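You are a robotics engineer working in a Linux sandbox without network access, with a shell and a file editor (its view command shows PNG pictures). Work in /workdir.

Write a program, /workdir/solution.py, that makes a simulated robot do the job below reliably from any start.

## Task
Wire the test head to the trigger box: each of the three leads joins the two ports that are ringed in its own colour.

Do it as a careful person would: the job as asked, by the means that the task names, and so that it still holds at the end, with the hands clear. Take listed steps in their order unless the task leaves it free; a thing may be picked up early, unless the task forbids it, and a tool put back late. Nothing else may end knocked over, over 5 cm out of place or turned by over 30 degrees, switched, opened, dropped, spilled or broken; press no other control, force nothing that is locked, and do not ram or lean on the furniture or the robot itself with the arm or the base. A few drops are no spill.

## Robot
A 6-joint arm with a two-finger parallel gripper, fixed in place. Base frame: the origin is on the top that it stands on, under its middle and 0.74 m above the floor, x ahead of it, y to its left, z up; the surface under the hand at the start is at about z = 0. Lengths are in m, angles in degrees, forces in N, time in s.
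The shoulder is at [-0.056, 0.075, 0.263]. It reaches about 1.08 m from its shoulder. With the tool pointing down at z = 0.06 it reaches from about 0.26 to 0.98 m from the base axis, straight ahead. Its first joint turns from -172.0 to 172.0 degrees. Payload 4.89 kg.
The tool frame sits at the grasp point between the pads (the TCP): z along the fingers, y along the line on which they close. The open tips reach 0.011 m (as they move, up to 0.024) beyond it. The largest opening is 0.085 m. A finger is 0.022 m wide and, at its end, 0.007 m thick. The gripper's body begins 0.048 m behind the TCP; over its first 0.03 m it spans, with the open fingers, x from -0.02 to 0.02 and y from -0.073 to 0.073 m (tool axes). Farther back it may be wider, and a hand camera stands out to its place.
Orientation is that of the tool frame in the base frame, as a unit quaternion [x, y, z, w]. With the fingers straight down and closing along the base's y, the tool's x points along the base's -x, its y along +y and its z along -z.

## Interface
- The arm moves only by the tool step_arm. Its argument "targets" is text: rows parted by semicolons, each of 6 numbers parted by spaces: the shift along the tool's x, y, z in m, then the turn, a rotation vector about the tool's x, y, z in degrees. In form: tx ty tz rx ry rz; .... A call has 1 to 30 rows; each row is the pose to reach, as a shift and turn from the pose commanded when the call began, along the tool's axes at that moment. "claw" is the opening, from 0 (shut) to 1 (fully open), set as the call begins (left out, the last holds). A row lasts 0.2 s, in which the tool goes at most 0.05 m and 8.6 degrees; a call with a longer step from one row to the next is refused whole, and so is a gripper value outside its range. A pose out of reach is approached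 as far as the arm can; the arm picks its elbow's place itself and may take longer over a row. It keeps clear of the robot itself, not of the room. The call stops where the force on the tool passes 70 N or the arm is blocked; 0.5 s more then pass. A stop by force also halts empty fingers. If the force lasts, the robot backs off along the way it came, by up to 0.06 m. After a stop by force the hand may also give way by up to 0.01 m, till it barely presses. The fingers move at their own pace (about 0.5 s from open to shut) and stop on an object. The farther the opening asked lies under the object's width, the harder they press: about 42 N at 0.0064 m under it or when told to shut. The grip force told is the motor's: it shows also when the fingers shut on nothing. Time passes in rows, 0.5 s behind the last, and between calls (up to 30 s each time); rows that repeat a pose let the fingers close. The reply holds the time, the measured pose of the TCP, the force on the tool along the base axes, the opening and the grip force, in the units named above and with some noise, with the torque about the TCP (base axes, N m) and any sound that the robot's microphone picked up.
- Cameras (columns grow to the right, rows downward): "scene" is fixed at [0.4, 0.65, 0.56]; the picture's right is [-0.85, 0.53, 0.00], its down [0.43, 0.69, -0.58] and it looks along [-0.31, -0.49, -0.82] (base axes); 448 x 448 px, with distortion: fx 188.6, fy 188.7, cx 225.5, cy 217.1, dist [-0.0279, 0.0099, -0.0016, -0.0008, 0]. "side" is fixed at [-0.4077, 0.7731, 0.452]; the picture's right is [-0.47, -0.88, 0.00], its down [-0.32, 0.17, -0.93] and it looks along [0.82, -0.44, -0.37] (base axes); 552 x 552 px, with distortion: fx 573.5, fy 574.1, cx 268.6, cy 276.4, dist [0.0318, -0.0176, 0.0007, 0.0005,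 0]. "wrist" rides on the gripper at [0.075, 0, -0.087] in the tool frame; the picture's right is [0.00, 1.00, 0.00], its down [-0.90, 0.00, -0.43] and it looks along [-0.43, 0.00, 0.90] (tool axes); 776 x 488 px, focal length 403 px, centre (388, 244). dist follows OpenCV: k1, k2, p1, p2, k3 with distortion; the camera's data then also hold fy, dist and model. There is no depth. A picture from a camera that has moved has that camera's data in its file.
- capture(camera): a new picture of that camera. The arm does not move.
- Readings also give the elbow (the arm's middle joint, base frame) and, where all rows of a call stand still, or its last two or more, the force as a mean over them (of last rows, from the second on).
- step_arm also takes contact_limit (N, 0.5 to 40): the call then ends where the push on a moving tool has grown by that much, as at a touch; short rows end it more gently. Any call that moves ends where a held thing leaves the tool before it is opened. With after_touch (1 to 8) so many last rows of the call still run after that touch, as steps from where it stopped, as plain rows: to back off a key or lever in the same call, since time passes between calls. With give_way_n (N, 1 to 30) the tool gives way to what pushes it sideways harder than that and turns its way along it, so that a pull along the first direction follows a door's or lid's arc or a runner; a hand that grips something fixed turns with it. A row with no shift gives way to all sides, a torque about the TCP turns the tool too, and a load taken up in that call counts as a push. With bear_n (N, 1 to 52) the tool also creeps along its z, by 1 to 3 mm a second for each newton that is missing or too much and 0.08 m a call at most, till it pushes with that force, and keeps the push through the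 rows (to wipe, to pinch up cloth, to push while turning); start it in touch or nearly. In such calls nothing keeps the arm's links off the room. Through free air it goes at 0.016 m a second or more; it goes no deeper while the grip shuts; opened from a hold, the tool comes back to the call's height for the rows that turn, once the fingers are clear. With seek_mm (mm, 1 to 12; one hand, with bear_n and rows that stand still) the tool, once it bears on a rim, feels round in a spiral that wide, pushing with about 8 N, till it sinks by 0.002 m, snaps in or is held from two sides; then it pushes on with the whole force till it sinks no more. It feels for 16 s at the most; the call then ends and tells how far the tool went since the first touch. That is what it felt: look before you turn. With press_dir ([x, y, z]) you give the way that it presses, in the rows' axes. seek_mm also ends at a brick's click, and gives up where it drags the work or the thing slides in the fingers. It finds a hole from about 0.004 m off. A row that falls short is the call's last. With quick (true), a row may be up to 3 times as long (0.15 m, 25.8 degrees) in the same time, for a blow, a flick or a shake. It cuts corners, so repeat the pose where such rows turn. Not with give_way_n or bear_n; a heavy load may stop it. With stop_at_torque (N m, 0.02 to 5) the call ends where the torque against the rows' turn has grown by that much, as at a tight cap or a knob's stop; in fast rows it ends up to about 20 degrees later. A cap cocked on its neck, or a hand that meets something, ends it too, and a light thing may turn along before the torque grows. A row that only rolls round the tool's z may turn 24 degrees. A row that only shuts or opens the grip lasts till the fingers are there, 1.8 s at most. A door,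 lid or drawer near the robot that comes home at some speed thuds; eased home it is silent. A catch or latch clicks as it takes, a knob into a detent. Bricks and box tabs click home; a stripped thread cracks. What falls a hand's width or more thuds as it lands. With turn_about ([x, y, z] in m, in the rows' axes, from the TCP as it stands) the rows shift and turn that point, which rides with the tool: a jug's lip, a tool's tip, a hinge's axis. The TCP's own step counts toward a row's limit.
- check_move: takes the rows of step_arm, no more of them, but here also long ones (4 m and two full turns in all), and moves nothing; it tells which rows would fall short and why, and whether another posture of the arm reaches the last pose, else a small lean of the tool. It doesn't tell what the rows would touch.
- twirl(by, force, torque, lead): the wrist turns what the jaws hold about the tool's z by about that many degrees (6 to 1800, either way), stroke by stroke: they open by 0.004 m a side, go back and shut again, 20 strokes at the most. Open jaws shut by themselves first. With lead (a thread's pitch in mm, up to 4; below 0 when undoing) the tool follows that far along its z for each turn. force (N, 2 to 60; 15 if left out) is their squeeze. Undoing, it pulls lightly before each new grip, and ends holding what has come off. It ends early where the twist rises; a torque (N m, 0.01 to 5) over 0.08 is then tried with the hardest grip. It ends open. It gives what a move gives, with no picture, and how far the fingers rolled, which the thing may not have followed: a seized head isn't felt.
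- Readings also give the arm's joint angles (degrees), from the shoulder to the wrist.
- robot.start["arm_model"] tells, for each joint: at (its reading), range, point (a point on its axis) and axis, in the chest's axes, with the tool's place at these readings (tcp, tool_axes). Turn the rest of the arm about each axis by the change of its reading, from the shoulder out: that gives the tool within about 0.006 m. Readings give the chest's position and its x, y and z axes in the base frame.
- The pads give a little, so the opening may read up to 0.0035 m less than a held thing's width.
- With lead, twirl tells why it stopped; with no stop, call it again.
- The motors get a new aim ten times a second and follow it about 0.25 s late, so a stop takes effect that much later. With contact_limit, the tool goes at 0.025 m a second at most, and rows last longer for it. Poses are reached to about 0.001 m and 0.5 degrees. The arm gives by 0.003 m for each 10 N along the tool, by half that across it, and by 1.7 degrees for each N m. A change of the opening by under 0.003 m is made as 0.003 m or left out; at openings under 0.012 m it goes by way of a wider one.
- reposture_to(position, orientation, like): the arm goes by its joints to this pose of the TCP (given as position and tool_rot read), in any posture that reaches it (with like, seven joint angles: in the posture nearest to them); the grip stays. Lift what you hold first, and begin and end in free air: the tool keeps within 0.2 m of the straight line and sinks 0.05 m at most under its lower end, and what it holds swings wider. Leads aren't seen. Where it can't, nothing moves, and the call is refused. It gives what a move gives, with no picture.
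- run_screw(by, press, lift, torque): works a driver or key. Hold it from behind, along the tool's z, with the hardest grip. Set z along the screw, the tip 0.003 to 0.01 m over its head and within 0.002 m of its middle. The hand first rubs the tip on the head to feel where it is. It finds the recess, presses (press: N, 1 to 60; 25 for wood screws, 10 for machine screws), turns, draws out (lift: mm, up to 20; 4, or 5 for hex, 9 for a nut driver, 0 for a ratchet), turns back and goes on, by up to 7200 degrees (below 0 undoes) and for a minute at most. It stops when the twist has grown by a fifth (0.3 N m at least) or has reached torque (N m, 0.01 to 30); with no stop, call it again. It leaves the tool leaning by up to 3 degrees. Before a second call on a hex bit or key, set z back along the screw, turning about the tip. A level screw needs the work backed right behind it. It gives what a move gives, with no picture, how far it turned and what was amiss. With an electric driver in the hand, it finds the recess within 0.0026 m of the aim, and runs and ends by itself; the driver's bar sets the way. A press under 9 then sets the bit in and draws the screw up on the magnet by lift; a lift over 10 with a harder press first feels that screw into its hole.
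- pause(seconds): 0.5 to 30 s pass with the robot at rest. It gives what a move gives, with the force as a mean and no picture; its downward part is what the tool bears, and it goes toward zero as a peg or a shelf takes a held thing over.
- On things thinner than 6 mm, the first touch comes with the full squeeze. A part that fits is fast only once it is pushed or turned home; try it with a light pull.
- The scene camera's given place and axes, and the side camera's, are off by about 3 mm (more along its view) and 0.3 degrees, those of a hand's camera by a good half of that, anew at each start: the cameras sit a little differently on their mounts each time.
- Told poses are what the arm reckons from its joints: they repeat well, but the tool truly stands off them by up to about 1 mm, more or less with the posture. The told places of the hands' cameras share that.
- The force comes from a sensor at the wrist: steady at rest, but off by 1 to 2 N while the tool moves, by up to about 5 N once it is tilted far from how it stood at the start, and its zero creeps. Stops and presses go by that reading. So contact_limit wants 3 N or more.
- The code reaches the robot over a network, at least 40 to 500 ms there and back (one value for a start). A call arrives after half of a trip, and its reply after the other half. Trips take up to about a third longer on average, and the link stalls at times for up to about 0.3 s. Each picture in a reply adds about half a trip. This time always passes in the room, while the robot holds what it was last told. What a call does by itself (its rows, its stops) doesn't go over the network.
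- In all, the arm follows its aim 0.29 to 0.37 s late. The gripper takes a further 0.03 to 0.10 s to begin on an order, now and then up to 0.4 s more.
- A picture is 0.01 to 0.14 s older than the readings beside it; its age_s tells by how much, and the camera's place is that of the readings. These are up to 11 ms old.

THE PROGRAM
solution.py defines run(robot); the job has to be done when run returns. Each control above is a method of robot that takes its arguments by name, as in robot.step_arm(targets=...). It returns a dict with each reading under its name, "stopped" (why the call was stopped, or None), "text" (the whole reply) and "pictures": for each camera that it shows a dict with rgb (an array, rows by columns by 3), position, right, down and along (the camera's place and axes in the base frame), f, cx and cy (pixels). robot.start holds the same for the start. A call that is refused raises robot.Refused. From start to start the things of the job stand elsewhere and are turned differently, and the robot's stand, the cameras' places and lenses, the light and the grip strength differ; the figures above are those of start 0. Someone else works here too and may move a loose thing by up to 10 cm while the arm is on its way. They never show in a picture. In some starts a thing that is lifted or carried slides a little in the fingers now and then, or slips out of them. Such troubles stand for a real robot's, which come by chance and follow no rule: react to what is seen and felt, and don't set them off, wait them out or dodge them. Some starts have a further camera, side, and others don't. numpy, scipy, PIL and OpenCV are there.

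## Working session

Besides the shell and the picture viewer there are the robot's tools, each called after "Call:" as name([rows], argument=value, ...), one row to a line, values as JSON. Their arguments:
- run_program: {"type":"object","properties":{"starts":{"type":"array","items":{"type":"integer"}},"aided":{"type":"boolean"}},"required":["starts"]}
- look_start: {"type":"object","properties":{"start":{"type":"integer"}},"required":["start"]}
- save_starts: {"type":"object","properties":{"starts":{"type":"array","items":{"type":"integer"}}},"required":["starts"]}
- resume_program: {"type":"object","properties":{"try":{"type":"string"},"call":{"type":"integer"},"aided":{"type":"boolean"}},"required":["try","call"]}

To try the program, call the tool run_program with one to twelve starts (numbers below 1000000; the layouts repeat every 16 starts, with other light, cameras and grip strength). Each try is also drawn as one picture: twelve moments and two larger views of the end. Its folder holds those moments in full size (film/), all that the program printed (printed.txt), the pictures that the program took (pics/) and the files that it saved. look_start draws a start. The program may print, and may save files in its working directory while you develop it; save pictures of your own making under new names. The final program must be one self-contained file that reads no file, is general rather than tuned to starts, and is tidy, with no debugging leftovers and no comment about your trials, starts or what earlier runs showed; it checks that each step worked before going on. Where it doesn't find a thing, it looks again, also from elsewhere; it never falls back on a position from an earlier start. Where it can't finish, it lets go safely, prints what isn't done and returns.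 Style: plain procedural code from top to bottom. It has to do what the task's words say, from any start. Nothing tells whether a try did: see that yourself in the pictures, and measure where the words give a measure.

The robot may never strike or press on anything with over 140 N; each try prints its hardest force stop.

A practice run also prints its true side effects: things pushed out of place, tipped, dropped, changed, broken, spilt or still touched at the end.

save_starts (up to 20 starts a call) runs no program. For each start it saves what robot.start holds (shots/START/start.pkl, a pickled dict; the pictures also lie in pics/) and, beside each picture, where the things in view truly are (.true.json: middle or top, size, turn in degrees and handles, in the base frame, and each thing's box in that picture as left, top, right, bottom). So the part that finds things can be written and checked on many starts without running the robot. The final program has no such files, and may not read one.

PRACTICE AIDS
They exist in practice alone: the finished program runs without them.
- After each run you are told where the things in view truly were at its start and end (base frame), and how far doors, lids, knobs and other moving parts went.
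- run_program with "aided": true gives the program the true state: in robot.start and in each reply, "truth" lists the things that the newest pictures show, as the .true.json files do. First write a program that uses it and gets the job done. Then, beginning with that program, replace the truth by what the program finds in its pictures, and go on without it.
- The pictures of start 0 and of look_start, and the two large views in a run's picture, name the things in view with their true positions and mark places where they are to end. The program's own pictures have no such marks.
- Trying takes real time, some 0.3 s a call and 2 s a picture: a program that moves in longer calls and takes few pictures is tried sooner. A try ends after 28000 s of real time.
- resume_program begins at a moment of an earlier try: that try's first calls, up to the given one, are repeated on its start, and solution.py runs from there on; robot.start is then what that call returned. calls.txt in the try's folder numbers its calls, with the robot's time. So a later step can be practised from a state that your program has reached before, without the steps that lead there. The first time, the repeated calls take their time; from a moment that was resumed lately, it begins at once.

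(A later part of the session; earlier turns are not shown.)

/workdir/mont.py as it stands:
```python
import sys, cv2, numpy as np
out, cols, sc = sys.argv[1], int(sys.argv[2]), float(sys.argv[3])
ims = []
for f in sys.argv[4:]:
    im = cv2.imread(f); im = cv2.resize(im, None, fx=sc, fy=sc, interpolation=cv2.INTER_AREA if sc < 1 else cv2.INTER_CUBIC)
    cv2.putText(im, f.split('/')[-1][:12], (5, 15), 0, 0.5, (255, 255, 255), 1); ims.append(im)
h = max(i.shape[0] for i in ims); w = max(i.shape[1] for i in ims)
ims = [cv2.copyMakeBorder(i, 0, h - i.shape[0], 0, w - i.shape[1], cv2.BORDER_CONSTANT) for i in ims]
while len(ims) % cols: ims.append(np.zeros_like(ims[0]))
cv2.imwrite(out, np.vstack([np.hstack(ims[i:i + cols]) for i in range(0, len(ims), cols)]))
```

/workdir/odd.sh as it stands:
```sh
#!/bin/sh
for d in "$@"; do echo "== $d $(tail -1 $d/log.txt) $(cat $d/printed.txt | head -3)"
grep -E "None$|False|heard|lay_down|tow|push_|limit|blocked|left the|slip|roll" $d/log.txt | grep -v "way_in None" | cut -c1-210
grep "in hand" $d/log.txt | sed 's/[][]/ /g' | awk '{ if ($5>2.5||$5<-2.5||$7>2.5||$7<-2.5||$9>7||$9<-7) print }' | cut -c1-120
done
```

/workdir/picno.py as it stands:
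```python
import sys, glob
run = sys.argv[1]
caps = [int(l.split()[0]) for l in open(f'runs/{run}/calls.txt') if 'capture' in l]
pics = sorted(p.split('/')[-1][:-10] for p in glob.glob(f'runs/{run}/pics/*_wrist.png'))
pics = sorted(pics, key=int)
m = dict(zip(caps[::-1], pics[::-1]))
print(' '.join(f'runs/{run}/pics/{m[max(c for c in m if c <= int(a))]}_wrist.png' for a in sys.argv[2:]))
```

Call:
run_program(starts=[124,125,126,127,1028,2049,3074,4099,5125,6150,7175,8202])

```text
start 124: the program ran to its end; ended at 302 s after 195 calls; force stops 0; side effects: none; picture: runs/027_start124/film.png
truly, at the start (base frame, m): red lead middle [0.693, -0.191, 0.004]; red plug middle [0.907, -0.316, 0.008], turned -175.0 degrees; red plug middle [0.499, -0.353, 0.008], turned -175.0 degrees; green lead middle [0.66, -0.188, 0.003]; green plug middle [0.77, -0.354, 0.008], turned 159.0 degrees; green plug middle [0.471, -0.245, 0.008], turned 160.0 degrees; yellow lead middle [0.582, -0.26, 0.004]; yellow plug middle [0.728, -0.273, 0.008], turned -144.0 degrees; yellow plug middle [0.549, -0.404, 0.008], turned -144.0 degrees; grating plate middle [0.355, -0.353, 0.009], turned 180.0 degrees; lens plate middle [0.355, -0.278, 0.009], turned 180.0 degrees; projector leaflet middle [0.215, -0.517, 0.133], turned 180.0 degrees; rod thumb nut middle [0.245, -0.353, 0.008], turned 0.0 degrees; cracked filter middle [0.355, -0.203, 0.009], turned 180.0 degrees; rod thumb nut middle [0.185, -0.353, 0.008], turned 0.0 degrees
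truly, at the end (base frame, m): red lead middle [0.679, -0.295, 0.017]; red plug middle [0.815, -0.433, 0.05], turned 180.0 degrees; red plug middle [0.515, -0.432, 0.05], turned -180.0 degrees; green lead middle [0.755, -0.307, 0.022]; green plug middle [0.895, -0.434, 0.05], turned -179.0 degrees; green plug middle [0.625, -0.434, 0.049], turned -180.0 degrees; yellow lead middle [0.653, -0.332, 0.028]; yellow plug middle [0.735, -0.434, 0.05], turned 180.0 degrees; yellow plug middle [0.57, -0.434, 0.05], turned -180.0 degrees; grating plate middle [0.355, -0.353, 0.009], turned 180.0 degrees; lens plate middle [0.355, -0.278, 0.009], turned 180.0 degrees; projector leaflet middle [0.215, -0.517, 0.133], turned 180.0 degrees; cracked filter middle [0.355, -0.203, 0.009], turned 180.0 degrees; rod thumb nut middle [0.245, -0.353, 0.008], turned 0.0 degrees; rod thumb nut middle [0.185, -0.353, 0.008], turned 0.0 degrees

start 125: the program ran to its end; ended at 545 s after 400 calls; force stops 0; side effects: none; picture: runs/027_start125/film.png
truly, at the start (base frame, m): red lead middle [0.215, 0.547, 0.003]; red plug middle [0.405, 0.71, 0.008], turned -104.0 degrees; red plug middle [0.304, 0.313, 0.008], turned -104.0 degrees; green lead middle [0.246, 0.414, 0.005]; green plug middle [0.377, 0.576, 0.008], turned -89.0 degrees; green plug middle [0.38, 0.26, 0.008], turned -89.0 degrees; yellow lead middle [0.244, 0.442, 0.003]; yellow plug middle [0.275, 0.582, 0.008], turned -63.0 degrees; yellow plug middle [0.375, 0.384, 0.008], turned -63.0 degrees; projector leaflet middle [0.517, 0.015, 0.133], turned -90.0 degrees; grating plate middle [0.353, 0.155, 0.009], turned -90.0 degrees; lens plate middle [0.278, 0.155, 0.009], turned -90.0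 degrees; rod thumb nut middle [0.353, 0.045, 0.008], turned 90.0 degrees; cracked filter middle [0.203, 0.155, 0.009], turned -90.0 degrees; rod thumb nut middle [0.353, -0.015, 0.008], turned 90.0 degrees
truly, at the end (base frame, m): red lead middle [0.274, 0.479, 0.015]; red plug middle [0.432, 0.615, 0.049], turned -91.0 degrees; red plug middle [0.432, 0.316, 0.049], turned -92.0 degrees; green lead middle [0.389, 0.544, 0.058]; green plug middle [0.433, 0.694, 0.05], turned -89.0 degrees; green plug middle [0.434, 0.425, 0.05], turned 90.0 degrees; yellow lead middle [0.337, 0.453, 0.031]; yellow plug middle [0.434, 0.536, 0.049], turned -92.0 degrees; yellow plug middle [0.434, 0.37, 0.05], turned -89.0 degrees; grating plate middle [0.353, 0.155, 0.009], turned -90.0 degrees; lens plate middle [0.278, 0.155, 0.009], turned -90.0 degrees; projector leaflet middle [0.517, 0.015, 0.133], turned -90.0 degrees; cracked filter middle [0.203, 0.155, 0.009], turned -90.0 degrees; rod thumb nut middle [0.353, 0.045, 0.008], turned 90.0 degrees; rod thumb nut middle [0.353, -0.015, 0.008], turned 90.0 degrees

start 126: the program ran to its end; ended at 317 s after 202 calls; force stops 0; side effects: none; picture: runs/027_start126/film.png
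truly, at the start (base frame, m): red lead middle [0.689, -0.19, 0.004]; red plug middle [0.878, -0.28, 0.008], turned 170.0 degrees; red plug middle [0.498, -0.371, 0.008], turned -173.0 degrees; green lead middle [0.638, -0.169, 0.004]; green plug middle [0.769, -0.301, 0.008], turned 167.0 degrees; green plug middle [0.463, -0.272, 0.008], turned 171.0 degrees; yellow lead middle [0.714, -0.237, 0.003]; yellow plug middle [0.825, -0.329, 0.008], turned 180.0 degrees; yellow plug middle [0.603, -0.326, 0.008], turned -180.0 degrees; cracked filter middle [0.355, -0.203, 0.009], turned 180.0 degrees; lens plate middle [0.355, -0.278, 0.009], turned 180.0 degrees
truly, at the end (base frame, m): red lead middle [0.682, -0.294, 0.016]; red plug middle [0.815, -0.432, 0.049], turned 179.0 degrees; red plug middle [0.515, -0.432, 0.049], turned -179.0 degrees; green lead middle [0.754, -0.308, 0.022]; green plug middle [0.895, -0.434, 0.05], turned -180.0 degrees; green plug middle [0.625, -0.434, 0.05], turned -180.0 degrees; yellow lead middle [0.653, -0.337, 0.032]; yellow plug middle [0.735, -0.434, 0.05], turned 180.0 degrees; yellow plug middle [0.57, -0.434, 0.05], turned -180.0 degrees; grating plate middle [0.355, -0.353, 0.009], turned 180.0 degrees; lens plate middle [0.355, -0.278, 0.009], turned 180.0 degrees; projector leaflet middle [0.215, -0.517, 0.133], turned 180.0 degrees; cracked filter middle [0.355, -0.203, 0.009], turned 180.0 degrees; rod thumb nut middle [0.245, -0.353, 0.008], turned 0.0 degrees; rod thumb nut middle [0.185, -0.353, 0.008], turned 0.0 degrees

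start 127: the program ran to its end; ended at 287 s after 186 calls; force stops 0; side effects: none; picture: runs/027_start127/film.png
truly, at the start (base frame, m): red lead middle [0.204, 0.487, 0.003]; red plug middle [0.318, 0.71, 0.008], turned -82.0 degrees; red plug middle [0.376, 0.304, 0.008], turned -82.0 degrees; green lead middle [0.24, 0.532, 0.003]; green plug middle [0.396, 0.655, 0.008], turned -105.0 degrees; green plug middle [0.317, 0.356, 0.008], turned -100.0 degrees; yellow lead middle [0.291, 0.442, 0.003]; yellow plug middle [0.366, 0.564, 0.008], turned -82.0 degrees; yellow plug middle [0.395, 0.344, 0.008], turned -82.0 degrees
truly, at the end (base frame, m): red lead middle [0.273, 0.471, 0.016]; red plug middle [0.432, 0.615, 0.049], turned -90.0 degrees; red plug middle [0.433, 0.315, 0.05], turned -90.0 degrees; green lead middle [0.311, 0.557, 0.021]; green plug middle [0.434, 0.695, 0.05], turned -90.0 degrees; green plug middle [0.434, 0.425, 0.05], turned -89.0 degrees; yellow lead middle [0.337, 0.452, 0.03]; yellow plug middle [0.434, 0.535, 0.05], turned -90.0 degrees; yellow plug middle [0.434, 0.37, 0.05], turned -89.0 degrees; grating plate middle [0.353, 0.155, 0.009], turned -90.0 degrees; lens plate middle [0.278, 0.155, 0.009], turned -90.0 degrees; projector leaflet middle [0.517, 0.015, 0.133], turned -90.0 degrees; cracked filter middle [0.203, 0.155, 0.009], turned -90.0 degrees; rod thumb nut middle [0.353, 0.045, 0.008], turned 90.0 degrees; rod thumb nut middle [0.353, -0.015, 0.008], turned 90.0 degrees

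start 1028: the program ran to its end; ended at 324 s after 192 calls; force stops 0; side effects: none; picture: runs/027_start1028/film.png
truly, at the start (base frame, m): red lead middle [0.198, 0.525, 0.005]; red plug middle [0.364, 0.712, 0.008], turned -96.0 degrees; red plug middle [0.324, 0.31, 0.008], turned -94.0 degrees; green lead middle [0.172, 0.407, 0.003]; green plug middle [0.32, 0.537, 0.008], turned -102.0 degrees; green plug middle [0.257, 0.228, 0.008], turned -101.0 degrees; yellow lead middle [0.256, 0.338, 0.003]; yellow plug middle [0.274, 0.48, 0.008], turned -58.0 degrees; yellow plug middle [0.392, 0.292, 0.008], turned -58.0 degrees
truly, at the end (base frame, m): red lead middle [0.306, 0.506, 0.018]; red plug middle [0.432, 0.616, 0.049], turned -92.0 degrees; red plug middle [0.432, 0.315, 0.05], turned -90.0 degrees; green lead middle [0.311, 0.56, 0.022]; green plug middle [0.434, 0.695, 0.05], turned -90.0 degrees; green plug middle [0.434, 0.425, 0.05], turned -89.0 degrees; yellow lead middle [0.337, 0.448, 0.03]; yellow plug middle [0.434, 0.535, 0.05], turned -90.0 degrees; yellow plug middle [0.434, 0.369, 0.05], turned -88.0 degrees; grating plate middle [0.353, 0.155, 0.009], turned -90.0 degrees; lens plate middle [0.278, 0.155, 0.009], turned -90.0 degrees; projector leaflet middle [0.517, 0.015, 0.133], turned -90.0 degrees; cracked filter middle [0.203, 0.155, 0.009], turned -90.0 degrees; rod thumb nut middle [0.353, 0.045, 0.008], turned 90.0 degrees; rod thumb nut middle [0.353, -0.015, 0.008], turned 90.0 degrees

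start 2049: the program ran to its end; ended at 301 s after 215 calls; force stops 0; side effects: none; picture: runs/027_start2049/film.png
truly, at the start (base frame, m): red lead middle [0.698, -0.194, 0.004]; red plug middle [0.903, -0.335, 0.008], turned -180.0 degrees; red plug middle [0.5, -0.344, 0.008], turned -177.0 degrees; green lead middle [0.573, -0.197, 0.004]; green plug middle [0.738, -0.305, 0.008], turned -176.0 degrees; green plug middle [0.425, -0.326, 0.008], turned -177.0 degrees; yellow lead middle [0.713, -0.257, 0.003]; yellow plug middle [0.818, -0.354, 0.008], turned 176.0 degrees; yellow plug middle [0.597, -0.341, 0.008], turned 176.0 degrees; grating plate middle [0.355, -0.353, 0.009], turned 180.0 degrees; lens plate middle [0.355, -0.278, 0.009], turned 180.0 degrees; rod thumb nut middle [0.245, -0.353, 0.008], turned 0.0 degrees; cracked filter middle [0.355, -0.203, 0.009], turned 180.0 degrees; projector leaflet middle [0.215, -0.517, 0.133], turned 180.0 degrees; rod thumb nut middle [0.185, -0.353, 0.008], turned 0.0 degrees; scrap tray middle [0.055, -0.313, 0.011], turned 180.0 degrees
truly, at the end (base frame, m): red lead middle [0.702, -0.294, 0.015]; red plug middle [0.815, -0.432, 0.049], turned 179.0 degrees; red plug middle [0.516, -0.432, 0.049], turned 178.0 degrees; green lead middle [0.751, -0.308, 0.022]; green plug middle [0.895, -0.434, 0.05], turned -180.0 degrees; green plug middle [0.625, -0.434, 0.049], turned -180.0 degrees; yellow lead middle [0.654, -0.337, 0.031]; yellow plug middle [0.735, -0.434, 0.05], turned 179.0 degrees; yellow plug middle [0.57, -0.434, 0.05], turned -180.0 degrees; grating plate middle [0.355, -0.353, 0.009], turned 180.0 degrees; lens plate middle [0.355, -0.278, 0.009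], turned 180.0 degrees; projector leaflet middle [0.215, -0.517, 0.133], turned 180.0 degrees; cracked filter middle [0.355, -0.203, 0.009], turned 180.0 degrees; rod thumb nut middle [0.245, -0.353, 0.008], turned 0.0 degrees; rod thumb nut middle [0.185, -0.353, 0.008], turned 0.0 degrees

start 3074: the program ran to its end; ended at 306 s after 188 calls; force stops 0; side effects: none; picture: runs/027_start3074/film.png
truly, at the start (base frame, m): red lead middle [0.16, 0.481, 0.003]; red plug middle [0.293, 0.693, 0.008], turned -87.0 degrees; red plug middle [0.314, 0.284, 0.008], turned -87.0 degrees; green lead middle [0.228, 0.475, 0.003]; green plug middle [0.347, 0.633, 0.008], turned -90.0 degrees; green plug middle [0.348, 0.317, 0.008], turned -90.0 degrees; yellow lead middle [0.283, 0.588, 0.005]; yellow plug middle [0.402, 0.672, 0.008], turned -103.0 degrees; yellow plug middle [0.351, 0.456, 0.008], turned -103.0 degrees; cracked filter middle [0.203, 0.205, 0.009], turned -90.0 degrees
truly, at the end (base frame, m): red lead middle [0.272, 0.499, 0.016]; red plug middle [0.432, 0.665, 0.05], turned -90.0 degrees; red plug middle [0.432, 0.365, 0.05], turned -90.0 degrees; green lead middle [0.309, 0.61, 0.023]; green plug middle [0.434, 0.745, 0.049], turned -90.0 degrees; green plug middle [0.434, 0.475, 0.05], turned -90.0 degrees; yellow lead middle [0.333, 0.505, 0.028]; yellow plug middle [0.434, 0.585, 0.05], turned -90.0 degrees; yellow plug middle [0.434, 0.42, 0.05], turned -90.0 degrees; grating plate middle [0.353, 0.205, 0.009], turned -90.0 degrees; lens plate middle [0.278, 0.205, 0.009], turned -90.0 degrees; projector leaflet middle [0.517, 0.065, 0.133], turned -90.0 degrees; cracked filter middle [0.203, 0.205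, 0.009], turned -90.0 degrees; rod thumb nut middle [0.353, 0.095, 0.008], turned 90.0 degrees; rod thumb nut middle [0.353, 0.035, 0.008], turned 90.0 degrees

start 4099: the program ran to its end; ended at 333 s after 187 calls; force stops 0; side effects: none; picture: runs/027_start4099/film.png
truly, at the start (base frame, m): red lead middle [0.142, 0.585, 0.003]; red plug middle [0.321, 0.76, 0.008], turned -100.0 degrees; red plug middle [0.247, 0.357, 0.008], turned -100.0 degrees; green lead middle [0.218, 0.532, 0.003]; green plug middle [0.321, 0.701, 0.008], turned -84.0 degrees; green plug middle [0.352, 0.387, 0.008], turned -84.0 degrees; yellow lead middle [0.245, 0.462, 0.004]; yellow plug middle [0.328, 0.555, 0.008], turned -87.0 degrees; yellow plug middle [0.34, 0.334, 0.008], turned -87.0 degrees; cracked filter middle [0.153, 0.205, 0.009], turned -90.0 degrees
truly, at the end (base frame, m): red lead middle [0.223, 0.525, 0.016]; red plug middle [0.382, 0.665, 0.049], turned -90.0 degrees; red plug middle [0.382, 0.365, 0.05], turned -90.0 degrees; green lead middle [0.263, 0.613, 0.019]; green plug middle [0.384, 0.745, 0.049], turned -90.0 degrees; green plug middle [0.384, 0.475, 0.05], turned -90.0 degrees; yellow lead middle [0.289, 0.53, 0.032]; yellow plug middle [0.384, 0.585, 0.05], turned -90.0 degrees; yellow plug middle [0.384, 0.42, 0.049], turned -90.0 degrees; grating plate middle [0.303, 0.205, 0.009], turned -90.0 degrees; lens plate middle [0.228, 0.205, 0.009], turned -90.0 degrees; projector leaflet middle [0.467, 0.065, 0.133], turned -90.0 degrees; cracked filter middle [0.153, 0.205, 0.009], turned -90.0 degrees; rod thumb nut middle [0.303, 0.095, 0.008], turned 90.0 degrees; rod thumb nut middle [0.303, 0.035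, 0.008], turned 90.0 degrees

start 5125: the program ran to its end; ended at 291 s after 198 calls; force stops 0; side effects: none; picture: runs/027_start5125/film.png
truly, at the start (base frame, m): red lead middle [0.166, 0.555, 0.004]; red plug middle [0.287, 0.751, 0.008], turned -93.0 degrees; red plug middle [0.333, 0.345, 0.008], turned -92.0 degrees; green lead middle [0.142, 0.479, 0.004]; green plug middle [0.301, 0.598, 0.008], turned -106.0 degrees; green plug middle [0.214, 0.294, 0.008], turned -106.0 degrees; yellow lead middle [0.221, 0.599, 0.003]; yellow plug middle [0.347, 0.668, 0.008], turned -111.0 degrees; yellow plug middle [0.265, 0.462, 0.008], turned -112.0 degrees; projector leaflet middle [0.467, 0.065, 0.133], turned -90.0 degrees; rod thumb nut middle [0.303, 0.095, 0.008], turned 90.0 degrees; rod thumb nut middle [0.303, 0.035, 0.008], turned 90.0 degrees; grating plate middle [0.303, 0.205, 0.009], turned -90.0 degrees; lens plate middle [0.228, 0.205, 0.009], turned -90.0 degrees; scrap tray middle [0.263, -0.095, 0.011], turned -90.0 degrees; cracked filter middle [0.153, 0.205, 0.009], turned -90.0 degrees
truly, at the end (base frame, m): red lead middle [0.243, 0.56, 0.016]; red plug middle [0.382, 0.665, 0.05], turned -90.0 degrees; red plug middle [0.381, 0.365, 0.049], turned -90.0 degrees; green lead middle [0.259, 0.594, 0.023]; green plug middle [0.384, 0.745, 0.051], turned -90.0 degrees; green plug middle [0.384, 0.475, 0.05], turned -90.0 degrees; yellow lead middle [0.287, 0.503, 0.03]; yellow plug middle [0.384, 0.585, 0.05], turned -90.0 degrees; yellow plug middle [0.384, 0.42, 0.049], turned -90.0 degrees; grating plate middle [0.303, 0.205, 0.009], turned -90.0 degrees; lens plate middle [0.228, 0.205, 0.009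], turned -90.0 degrees; projector leaflet middle [0.467, 0.065, 0.133], turned -90.0 degrees; cracked filter middle [0.153, 0.205, 0.009], turned -90.0 degrees; rod thumb nut middle [0.303, 0.095, 0.008], turned 90.0 degrees; rod thumb nut middle [0.303, 0.035, 0.008], turned 90.0 degrees

start 6150: the program ran to its end; ended at 284 s after 192 calls; force stops 0; side effects: none; picture: runs/027_start6150/film.png
truly, at the start (base frame, m): red lead middle [0.671, -0.183, 0.003]; red plug middle [0.888, -0.308, 0.008], turned -175.0 degrees; red plug middle [0.48, -0.345, 0.008], turned -175.0 degrees; green lead middle [0.694, -0.27, 0.003]; green plug middle [0.856, -0.384, 0.008], turned -178.0 degrees; green plug middle [0.54, -0.394, 0.008], turned -178.0 degrees; yellow lead middle [0.686, -0.274, 0.003]; yellow plug middle [0.798, -0.363, 0.008], turned -179.0 degrees; yellow plug middle [0.576, -0.365, 0.008], turned -179.0 degrees; cracked filter middle [0.355, -0.203, 0.009], turned 180.0 degrees; lens plate middle [0.355, -0.278, 0.009], turned 180.0 degrees; grating plate middle [0.355, -0.353, 0.009], turned 180.0 degrees
truly, at the end (base frame, m): red lead middle [0.661, -0.272, 0.016]; red plug middle [0.815, -0.433, 0.05], turned -180.0 degrees; red plug middle [0.515, -0.432, 0.05], turned 180.0 degrees; green lead middle [0.762, -0.311, 0.022]; green plug middle [0.896, -0.434, 0.05], turned 179.0 degrees; green plug middle [0.625, -0.434, 0.05], turned -180.0 degrees; yellow lead middle [0.653, -0.337, 0.03]; yellow plug middle [0.735, -0.434, 0.05], turned 180.0 degrees; yellow plug middle [0.57, -0.434, 0.05], turned 180.0 degrees; grating plate middle [0.355, -0.353, 0.009], turned 180.0 degrees; lens plate middle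 [0.355, -0.278, 0.009], turned 180.0 degrees; projector leaflet middle [0.215, -0.517, 0.133], turned 180.0 degrees; cracked filter middle [0.355, -0.203, 0.009], turned 180.0 degrees

start 7175: the program ran to its end; ended at 314 s after 193 calls; force stops 0; side effects: none; picture: runs/027_start7175/film.png
truly, at the start (base frame, m): red lead middle [0.221, 0.452, 0.003]; red plug middle [0.369, 0.658, 0.008], turned -91.0 degrees; red plug middle [0.363, 0.248, 0.008], turned -93.0 degrees; green lead middle [0.217, 0.437, 0.007]; green plug middle [0.294, 0.612, 0.008], turned -81.0 degrees; green plug middle [0.373, 0.304, 0.008], turned -80.0 degrees; yellow lead middle [0.231, 0.467, 0.005]; yellow plug middle [0.355, 0.538, 0.008], turned -111.0 degrees; yellow plug middle [0.275, 0.33, 0.008], turned -112.0 degrees; grating plate middle [0.353, 0.105, 0.009], turned -90.0 degrees; lens plate middle [0.278, 0.105, 0.009], turned -90.0 degrees; cracked filter middle [0.203, 0.105, 0.009], turned -90.0 degrees
truly, at the end (base frame, m): red lead middle [0.273, 0.424, 0.017]; red plug middle [0.432, 0.565, 0.05], turned -90.0 degrees; red plug middle [0.432, 0.265, 0.05], turned -90.0 degrees; green lead middle [0.325, 0.478, 0.024]; green plug middle [0.434, 0.644, 0.05], turned -87.0 degrees; green plug middle [0.434, 0.375, 0.05], turned -89.0 degrees; yellow lead middle [0.338, 0.411, 0.027]; yellow plug middle [0.434, 0.485, 0.05], turned -90.0 degrees; yellow plug middle [0.434, 0.32, 0.05], turned -90.0 degrees; grating plate middle [0.353, 0.105, 0.009], turned -90.0 degrees; lens plate middle [0.278, 0.105, 0.009], turned -90.0 degrees; projector leaflet middle [0.517, -0.035, 0.133], turned -90.0 degrees; cracked filter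 middle [0.203, 0.105, 0.009], turned -90.0 degrees; rod thumb nut middle [0.353, -0.005, 0.008], turned 90.0 degrees; rod thumb nut middle [0.353, -0.065, 0.008], turned 90.0 degrees

start 8202: the program ran to its end; ended at 357 s after 191 calls; force stops 0; side effects: none; picture: runs/027_start8202/film.png
truly, at the start (base frame, m): red lead middle [0.196, 0.594, 0.003]; red plug middle [0.369, 0.776, 0.008], turned -99.0 degrees; red plug middle [0.308, 0.37, 0.008], turned -99.0 degrees; green lead middle [0.265, 0.55, 0.003]; green plug middle [0.373, 0.713, 0.008], turned -88.0 degrees; green plug middle [0.394, 0.398, 0.008], turned -87.0 degrees; yellow lead middle [0.236, 0.561, 0.007]; yellow plug middle [0.339, 0.663, 0.008], turned -95.0 degrees; yellow plug middle [0.313, 0.442, 0.008], turned -95.0 degrees; grating plate middle [0.353, 0.205, 0.009], turned -90.0 degrees; lens plate middle [0.278, 0.205, 0.009], turned -90.0 degrees; cracked filter middle [0.203, 0.205, 0.009], turned -90.0 degrees; projector leaflet middle [0.517, 0.065, 0.133], turned -90.0 degrees; rod thumb nut middle [0.353, 0.095, 0.008], turned 90.0 degrees
truly, at the end (base frame, m): red lead middle [0.274, 0.522, 0.017]; red plug middle [0.432, 0.665, 0.05], turned -90.0 degrees; red plug middle [0.433, 0.365, 0.05], turned -90.0 degrees; green lead middle [0.314, 0.602, 0.022]; green plug middle [0.434, 0.745, 0.05], turned -90.0 degrees; green plug middle [0.434, 0.474, 0.05], turned -87.0 degrees; yellow lead middle [0.336, 0.502, 0.036]; yellow plug middle [0.434, 0.585, 0.05], turned -90.0 degrees; yellow plug middle [0.434, 0.42, 0.05], turned -90.0 degrees; grating plate middle [0.353, 0.205, 0.009], turned -90.0 degrees; lens plate middle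 [0.278, 0.205, 0.009], turned -90.0 degrees; projector leaflet middle [0.517, 0.065, 0.133], turned -90.0 degrees; cracked filter middle [0.203, 0.205, 0.009], turned -90.0 degrees; rod thumb nut middle [0.353, 0.095, 0.008], turned 90.0 degrees; rod thumb nut middle [0.353, 0.035, 0.008], turned 90.0 degrees
```

```bash
cd /workdir; ./odd.sh runs/027_*
```

```text
== runs/027_start1028 #192 t=324 end 
#177 t=290 in hand   6.6 -0.4 -0.9  pitch 1.1 match 0.94 pic 35 open (0.016, 42.9) expected 
== runs/027_start124 #195 t=302 end 
== runs/027_start125 #400 t=545 end 
#121 t=162 gap_at yellow0 None
#124 t=165 gap_at green1 None
#124 t=165 gap_at yellow1 None
#203 t=255 press_home False off [ 0.4  0.2 -1.4] rot [ 0.1 -5.7  0.1] F [-5.3, -0.1, 3.4] -3.0/1 -2.0/18 -0.8/19 1.3/21 1.5/28 0.9/3 2.5/1 3.2/19 3.4/25 3.6/31 3.0/4 -1.0/5 -0.2/24 0.5/30 0.0/5
#204 t=257 push_from_behind None
#211 t=264 gap_at green1 None
#211 t=264 gap_at yellow1 None
#289 t=374 tow None
#345 t=454 tow None
#229 t=283 in hand   2.8  0.3 -2.6  pitch -0.0 match 0.92 pic 50 open (0.016, 28.2) expected 
#385 t=521 in hand  -2.7 -0.3  5.1  pitch -4.1 match 0.97 pic 74 open (0.016, 28.3) expected 
== runs/027_start126 #202 t=317 end 
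== runs/027_start127 #186 t=287 end 
== runs/027_start2049 #215 t=301 end 
#193 t=261 in hand   5.2 -0.8  0.6  pitch 9.1 match 0.97 pic 39 open (0.016, 28.0) expected 
== runs/027_start3074 #188 t=306 end 
== runs/027_start4099 #187 t=333 end 
#147 t=262 in hand   2.2  0.5 -2.8  pitch 0.2 match 0.95 pic 31 open (0.0161, 34.7) expected 
#173 t=307 in hand   2.6  0.3 -3.1  pitch -0.2 match 0.98 pic 35 open (0.0161, 34.6) expected 
== runs/027_start5125 #198 t=291 end 
#182 t=265 in hand  -0.  -0.2  0.7  pitch -7.5 match 0.97 pic 37 open (0.016, 28.5) expected 
== runs/027_start6150 #192 t=284 end 
== runs/027_start7175 #193 t=314 end 
#68 t=99 in hand   2.8  1.  -2.7  pitch 2.1 match 0.93 pic 19 open (0.0159, 30.8) expected 
#154 t=247 in hand   3.7  0.6 -1.7  pitch 0.4 match 0.93 pic 32 open (0.0159, 30.6) expected 
== runs/027_start8202 #191 t=357 end 
#123 t=227 in hand   6.8  1.1 -3.   pitch 2.9 match 0.94 pic 27 open (0.016, 41.9) expected 
```

```bash
cd /workdir && grep -v "check_grip\|carry True\|step_arm.*touch$\|in hand\|enter_port True\|way_in None" runs/027_start125/log.txt | cut -c1-150 | sed -n '2,200p' | awk '!/find_again </ || (NR>40)' | head -120
```

```text
#27 t=28 survey g[375.7 575.3]1,0.98 g[378.8 258.1]-1,0.96 r[405.3 709.4]347,0.96 r[303.6 311.9]345,0.96 y[272.4 579.9]28,0.97 y[373.7 381.8]26,0.94
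#27 t=28 choose <red [405.3 709.4   7.5] 347> [red0]
#38 t=40 take grip(lean 0 offset [-4.5 -0.  18.5] depth 0.0015)
#47 t=58 press_home True off [-0.9  0.1 -0.1] rot [-0.3 -1.1  0.1] F [2.4, -1.3, -1.0] -5.9/-1 -4.1/13 0.2/9s 0.0/-2
#52 t=64 survey g[375.2 575.3]1,0.97 g[378.4 258.5]-1,0.96 y[272.3 580. ]28,0.96 y[373.4 382. ]26,0.93 r[303.5 312.3]344,0.96
#52 t=64 choose <green [375.2 575.3   7.5] 1> [green0]
#63 t=76 take grip(lean 0 offset [-4.9  0.  18.5] depth 0.0015)
#74 t=99 press_home True off [-2.2 -0.  -1. ] rot [ 0.  -1.1  0.2] F [3.8, 3.2, -4.3] -6.7/-3 -4.1/9 -3.2/13 0.2/10s 0.0/-4
#79 t=105 survey y[292.4 578.3]22,0.97 y[373.5 381.8]25,0.94 g[366.1 268.8]329,0.95 r[307.7 334.9]354,0.97
#79 t=105 choose <red [307.7 334.9   7.5] 354> [red1]
#83 t=108 way_in [ 8.7 -3.8  0. ]
#92 t=119 take grip(lean 0 offset [-6.7  0.  23.5] depth 0.006)
#98 t=141     step_arm position: [0.4206, 0.3145, 0.0736] | wrist_force: [-1.0, -1.4, -0.3] | opening: 0.016 | went: [0.0027, -0.0003, 0.0009] | stopp
#101 t=144 press_home True off [-1.5  0.3 -0.6] rot [ 0.1 -1.  -0. ] F [-0.9, 0.1, -0.3] -4.3/1 0.1/10s 0.0/1
#118 t=160 survey y[297.6 573.4]18,0.96 y[373.9 382.4]24,0.92
#121 t=162 gap_at green0 1.5
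#121 t=162 gap_at red0 0.4
#121 t=162 gap_at yellow0 None
#124 t=165 gap_at green1 None
#124 t=165 gap_at yellow1 None
#124 t=165 gap_at red1 1.0
#139 t=178 survey y[297.7 573.4]17,0.96 y[373.7 382.2]24,0.92
#139 t=178 choose <yellow [297.7 573.4   7.5] 17> [yellow0]
#150 t=190 take grip(lean 0 offset [-5.2  0.  18.7] depth 0.0015)
#162 t=211 press_home True off [-2.6  0.4 -0.7] rot [ 0.1 -0.8 -0.1] F [0.5, 2.3, -1.1] -5.8/-3 -3.1/8 -2.6/13 -2.1/20 0.3/22 1.3/25s 0.0/-0
#179 t=227 survey y[374.6 380. ]27,0.94
#182 t=230 gap_at green0 1.6
#182 t=230 gap_at red0 0.6
#182 t=230 gap_at yellow0 3.6
#203 t=255 press_home False off [ 0.4  0.2 -1.4] rot [ 0.1 -5.7  0.1] F [-5.3, -0.1, 3.4] -3.0/1 -2.0/18 -0.8/19 1.3/21 1.5/28 0.9/3 2.5/1 3.2/19 3.4/
#204 t=257 push_from_behind None
#208 t=260 gap_at green0 1.7
#208 t=260 gap_at red0 0.6
#208 t=260 gap_at yellow0 0.7
#211 t=264 gap_at green1 None
#211 t=264 gap_at yellow1 None
#211 t=264 gap_at red1 1.4
#214 t=266 survey g[379.2 267.9]200,0.86 y[374.8 380.1]27,0.94
#214 t=266 choose <yellow [374.8 380.1   7.5] 27> [yellow1]
#217 t=269 find_again <yellow [374.4 380.6   7.5] 28>
#223 t=274 find_again <yellow [374.3 380.4   7.5] 28>
#225 t=278 take grip(lean 0 offset [-4.5 -0.  17.3] depth 0.0015)
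#231 t=290     step_arm position: [0.4225, 0.3703, 0.068] | wrist_force: [-1.5, 0.2, -0.3] | opening: 0.016 | went: [0.005, 0.0, 0.0008] | stopped in 
#234 t=294 press_home True off [-1.1  0.6 -0.8] rot [-0.1 -0.6  0.2] F [-1.1, -0.1, -0.6] -4.4/1 0.0/10s 0.0/1
#239 t=300 survey g[372.1 261.1]197,0.89
#239 t=300 choose <green [372.1 261.1   7.5] 197> [green1]
#240 t=300     check_move would fall short: row 1 (row 1: joint 6 at its end (1 is at the shoulder); short by 0.021 m and 12.0 degrees; another postur
#242 t=307     step_arm position: [0.3349, 0.2578, 0.135] | wrist_force: [-0.6, 0.1, -0.5] | opening: 0.0292 | out of reach, approached as far as the 
#243 t=307 find_again <green [365.6 266.9   7.5] 220>
#249 t=312 find_again <green [362.6 264.7   7.5] 221>
#252 t=317 take grip(lean 0 offset [-5.1 -0.  18.3] depth 0.0015)
#257 t=325 survey g[371.9 260.6]198,0.90
#257 t=325 choose <green [371.9 260.6   7.5] 198> [green1]
#258 t=325     check_move would fall short: row 1 (row 1: joint 6 at its end (1 is at the shoulder); short by 0.017 m and 10.0 degrees; another postur
#260 t=332     step_arm position: [0.3359, 0.2544, 0.1342] | wrist_force: [-0.4, 0.5, -0.4] | opening: 0.0288 | out of reach, approached as far as the
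#261 t=332 find_again <green [365.3 266.6   7.5] 223>
#267 t=338 find_again <green [362.3 264.6   7.4] 220>
#270 t=342 take grip(lean 0 offset [-4.8 -0.  18.9] depth 0.0015)
#275 t=350 survey g[371.  260.8]198,0.90
#275 t=350 choose <green [371.  260.8   7.5] 198> [green1]
#276 t=350     check_move would fall short: row 1 (row 1: joint 6 at its end (1 is at the shoulder); short by 0.016 m and 9.0 degrees; another posture
#278 t=358     step_arm position: [0.4122, 0.2773, 0.1341] | wrist_force: [-0.2, 0.3, 0.1] | opening: 0.0852 | out of reach, approached as far as the 
#279 t=358 find_again <green [361.2 265.7   7.5] 233>
#289 t=374 tow None
#293 t=381 survey g[297.7 255.9]205,0.87
#293 t=381 choose <green [297.7 255.9   7.5] 205> [green1]
#294 t=381     check_move would fall short: row 1 (row 1: joint 6 at its end (1 is at the shoulder); short by 0.01 m and 6.0 degrees; another posture 
#296 t=388     step_arm position: [0.2641, 0.2444, 0.1319] | wrist_force: [0.3, 0.4, 0.1] | opening: 0.0288 | out of reach, approached as far as the a
#297 t=388 find_again <green [295.9 260.4   7.5] 217>
#303 t=393 find_again <green [293.4 258.5   7.5] 217>
#306 t=398 take grip(lean 0 offset [-4.8 -0.  19. ] depth 0.0015)
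#311 t=406 survey g[298.1 255.6]205,0.86
#311 t=406 choose <green [298.1 255.6   7.5] 205> [green1]
#312 t=406     check_move would fall short: row 1 (row 1: joint 6 at its end (1 is at the shoulder); short by 0.009 m and 5.0 degrees; another posture
#314 t=414     step_arm position: [0.2656, 0.2408, 0.1312] | wrist_force: [-0.6, 0.5, 0.3] | opening: 0.0292 | out of reach, approached as far as the 
#315 t=414 find_again <green [296.3 260.1   7.5] 219>
#321 t=419 find_again <green [293.5 258.1   7.5] 217>
#324 t=423 take grip(lean 0 offset [-5.8  0.  18.8] depth 0.0015)
#329 t=432 survey g[297.8 255.7]205,0.87
#329 t=432 choose <green [297.8 255.7   7.5] 205> [green1]
#330 t=432     check_move would fall short: row 1 (row 1: joint 6 at its end (1 is at the shoulder); short by 0.007 m and 5.0 degrees; another posture
#332 t=439     step_arm position: [0.3396, 0.2757, 0.1322] | wrist_force: [-0.6, 0.1, 0.0] | opening: 0.0852 | out of reach, approached as far as the 
#333 t=439 find_again <green [293.7 259.2   7.5] 221>
#345 t=454 tow None
#349 t=461 survey g[238.6 256.8]214,0.88
#349 t=461 choose <green [238.6 256.8   7.5] 214> [green1]
#352 t=466 find_again <green [238.5 260.3   7.5] 215>
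#358 t=471 find_again <green [236.7 258.8   7.5] 214>
#360 t=475 take grip(lean 0 offset [-4.7 -0.  18.5] depth 0.0015)
#365 t=484 survey g[239.7 256.2]214,0.89
#365 t=484 choose <green [239.7 256.2   7.5] 214> [green1]
#368 t=489 find_again <green [239.1 259.2   7.5] 215>
#374 t=495 find_again <green [237.3 258.1   7.5] 214>
#375 t=496     step_arm position: [0.243, 0.2609, 0.0332] | wrist_force: [0.1, 0.3, 0.2] | opening: 0.0288 | out of reach, approached as far as the ar
#377 t=498 find_again <green [237.6 258.1   7.5] 214>
#379 t=501 take grip(lean 0 offset [-4.7 -0.  18.5] depth 0.0015)
#387 t=530     step_arm position: [0.4255, 0.4248, 0.0642] | wrist_force: [-1.6, 0.6, -0.3] | opening: 0.016 | went: [0.005, 0.0001, 0.0] | stopped in
#391 t=536 press_home True off [ 0.6  0.1 -1.3] rot [-0.  -0.8 -0. ] F [-0.8, 0.2, -0.1] -5.7/0 -3.0/11 0.1/14s 0.0/1
#392 t=537 survey 
#396 t=540 gap_at green0 1.7
#396 t=540 gap_at red0 0.6
#396 t=540 gap_at yellow0 0.6
#399 t=543 gap_at green1 0.5
#399 t=543 gap_at yellow1 0.8
#399 t=543 gap_at red1 1.5
#399 t=543 survey 
#400 t=545 end
```

View /workdir/runs/027_start125/film.png

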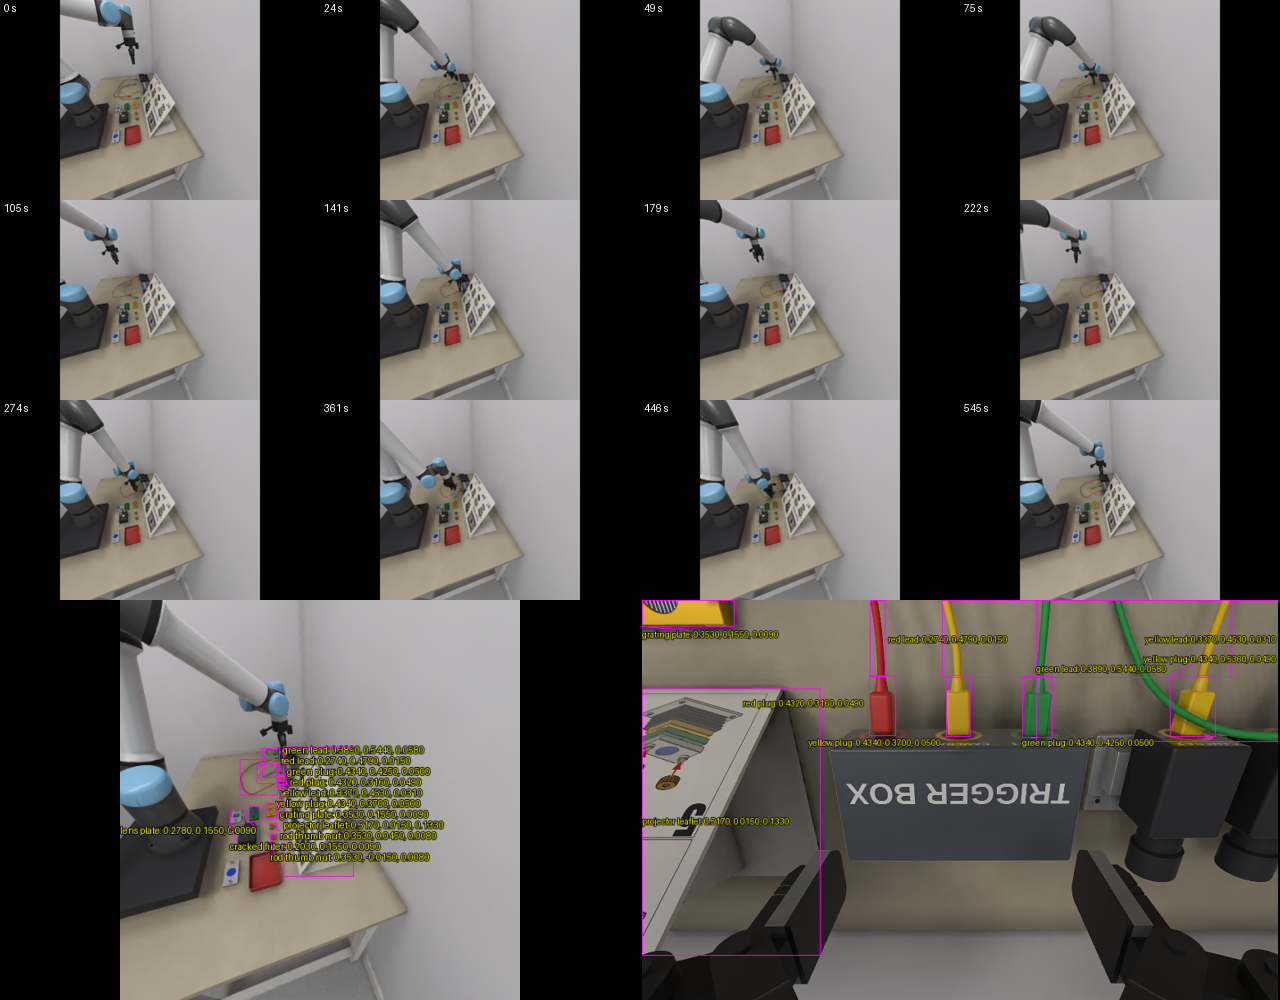

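```bash
cd /workdir && python mont.py v/a.png 3 0.8 $(python picno.py 027_start125 79 83 106 214 239 243 249 352 374)
```

```text
(no output)
```

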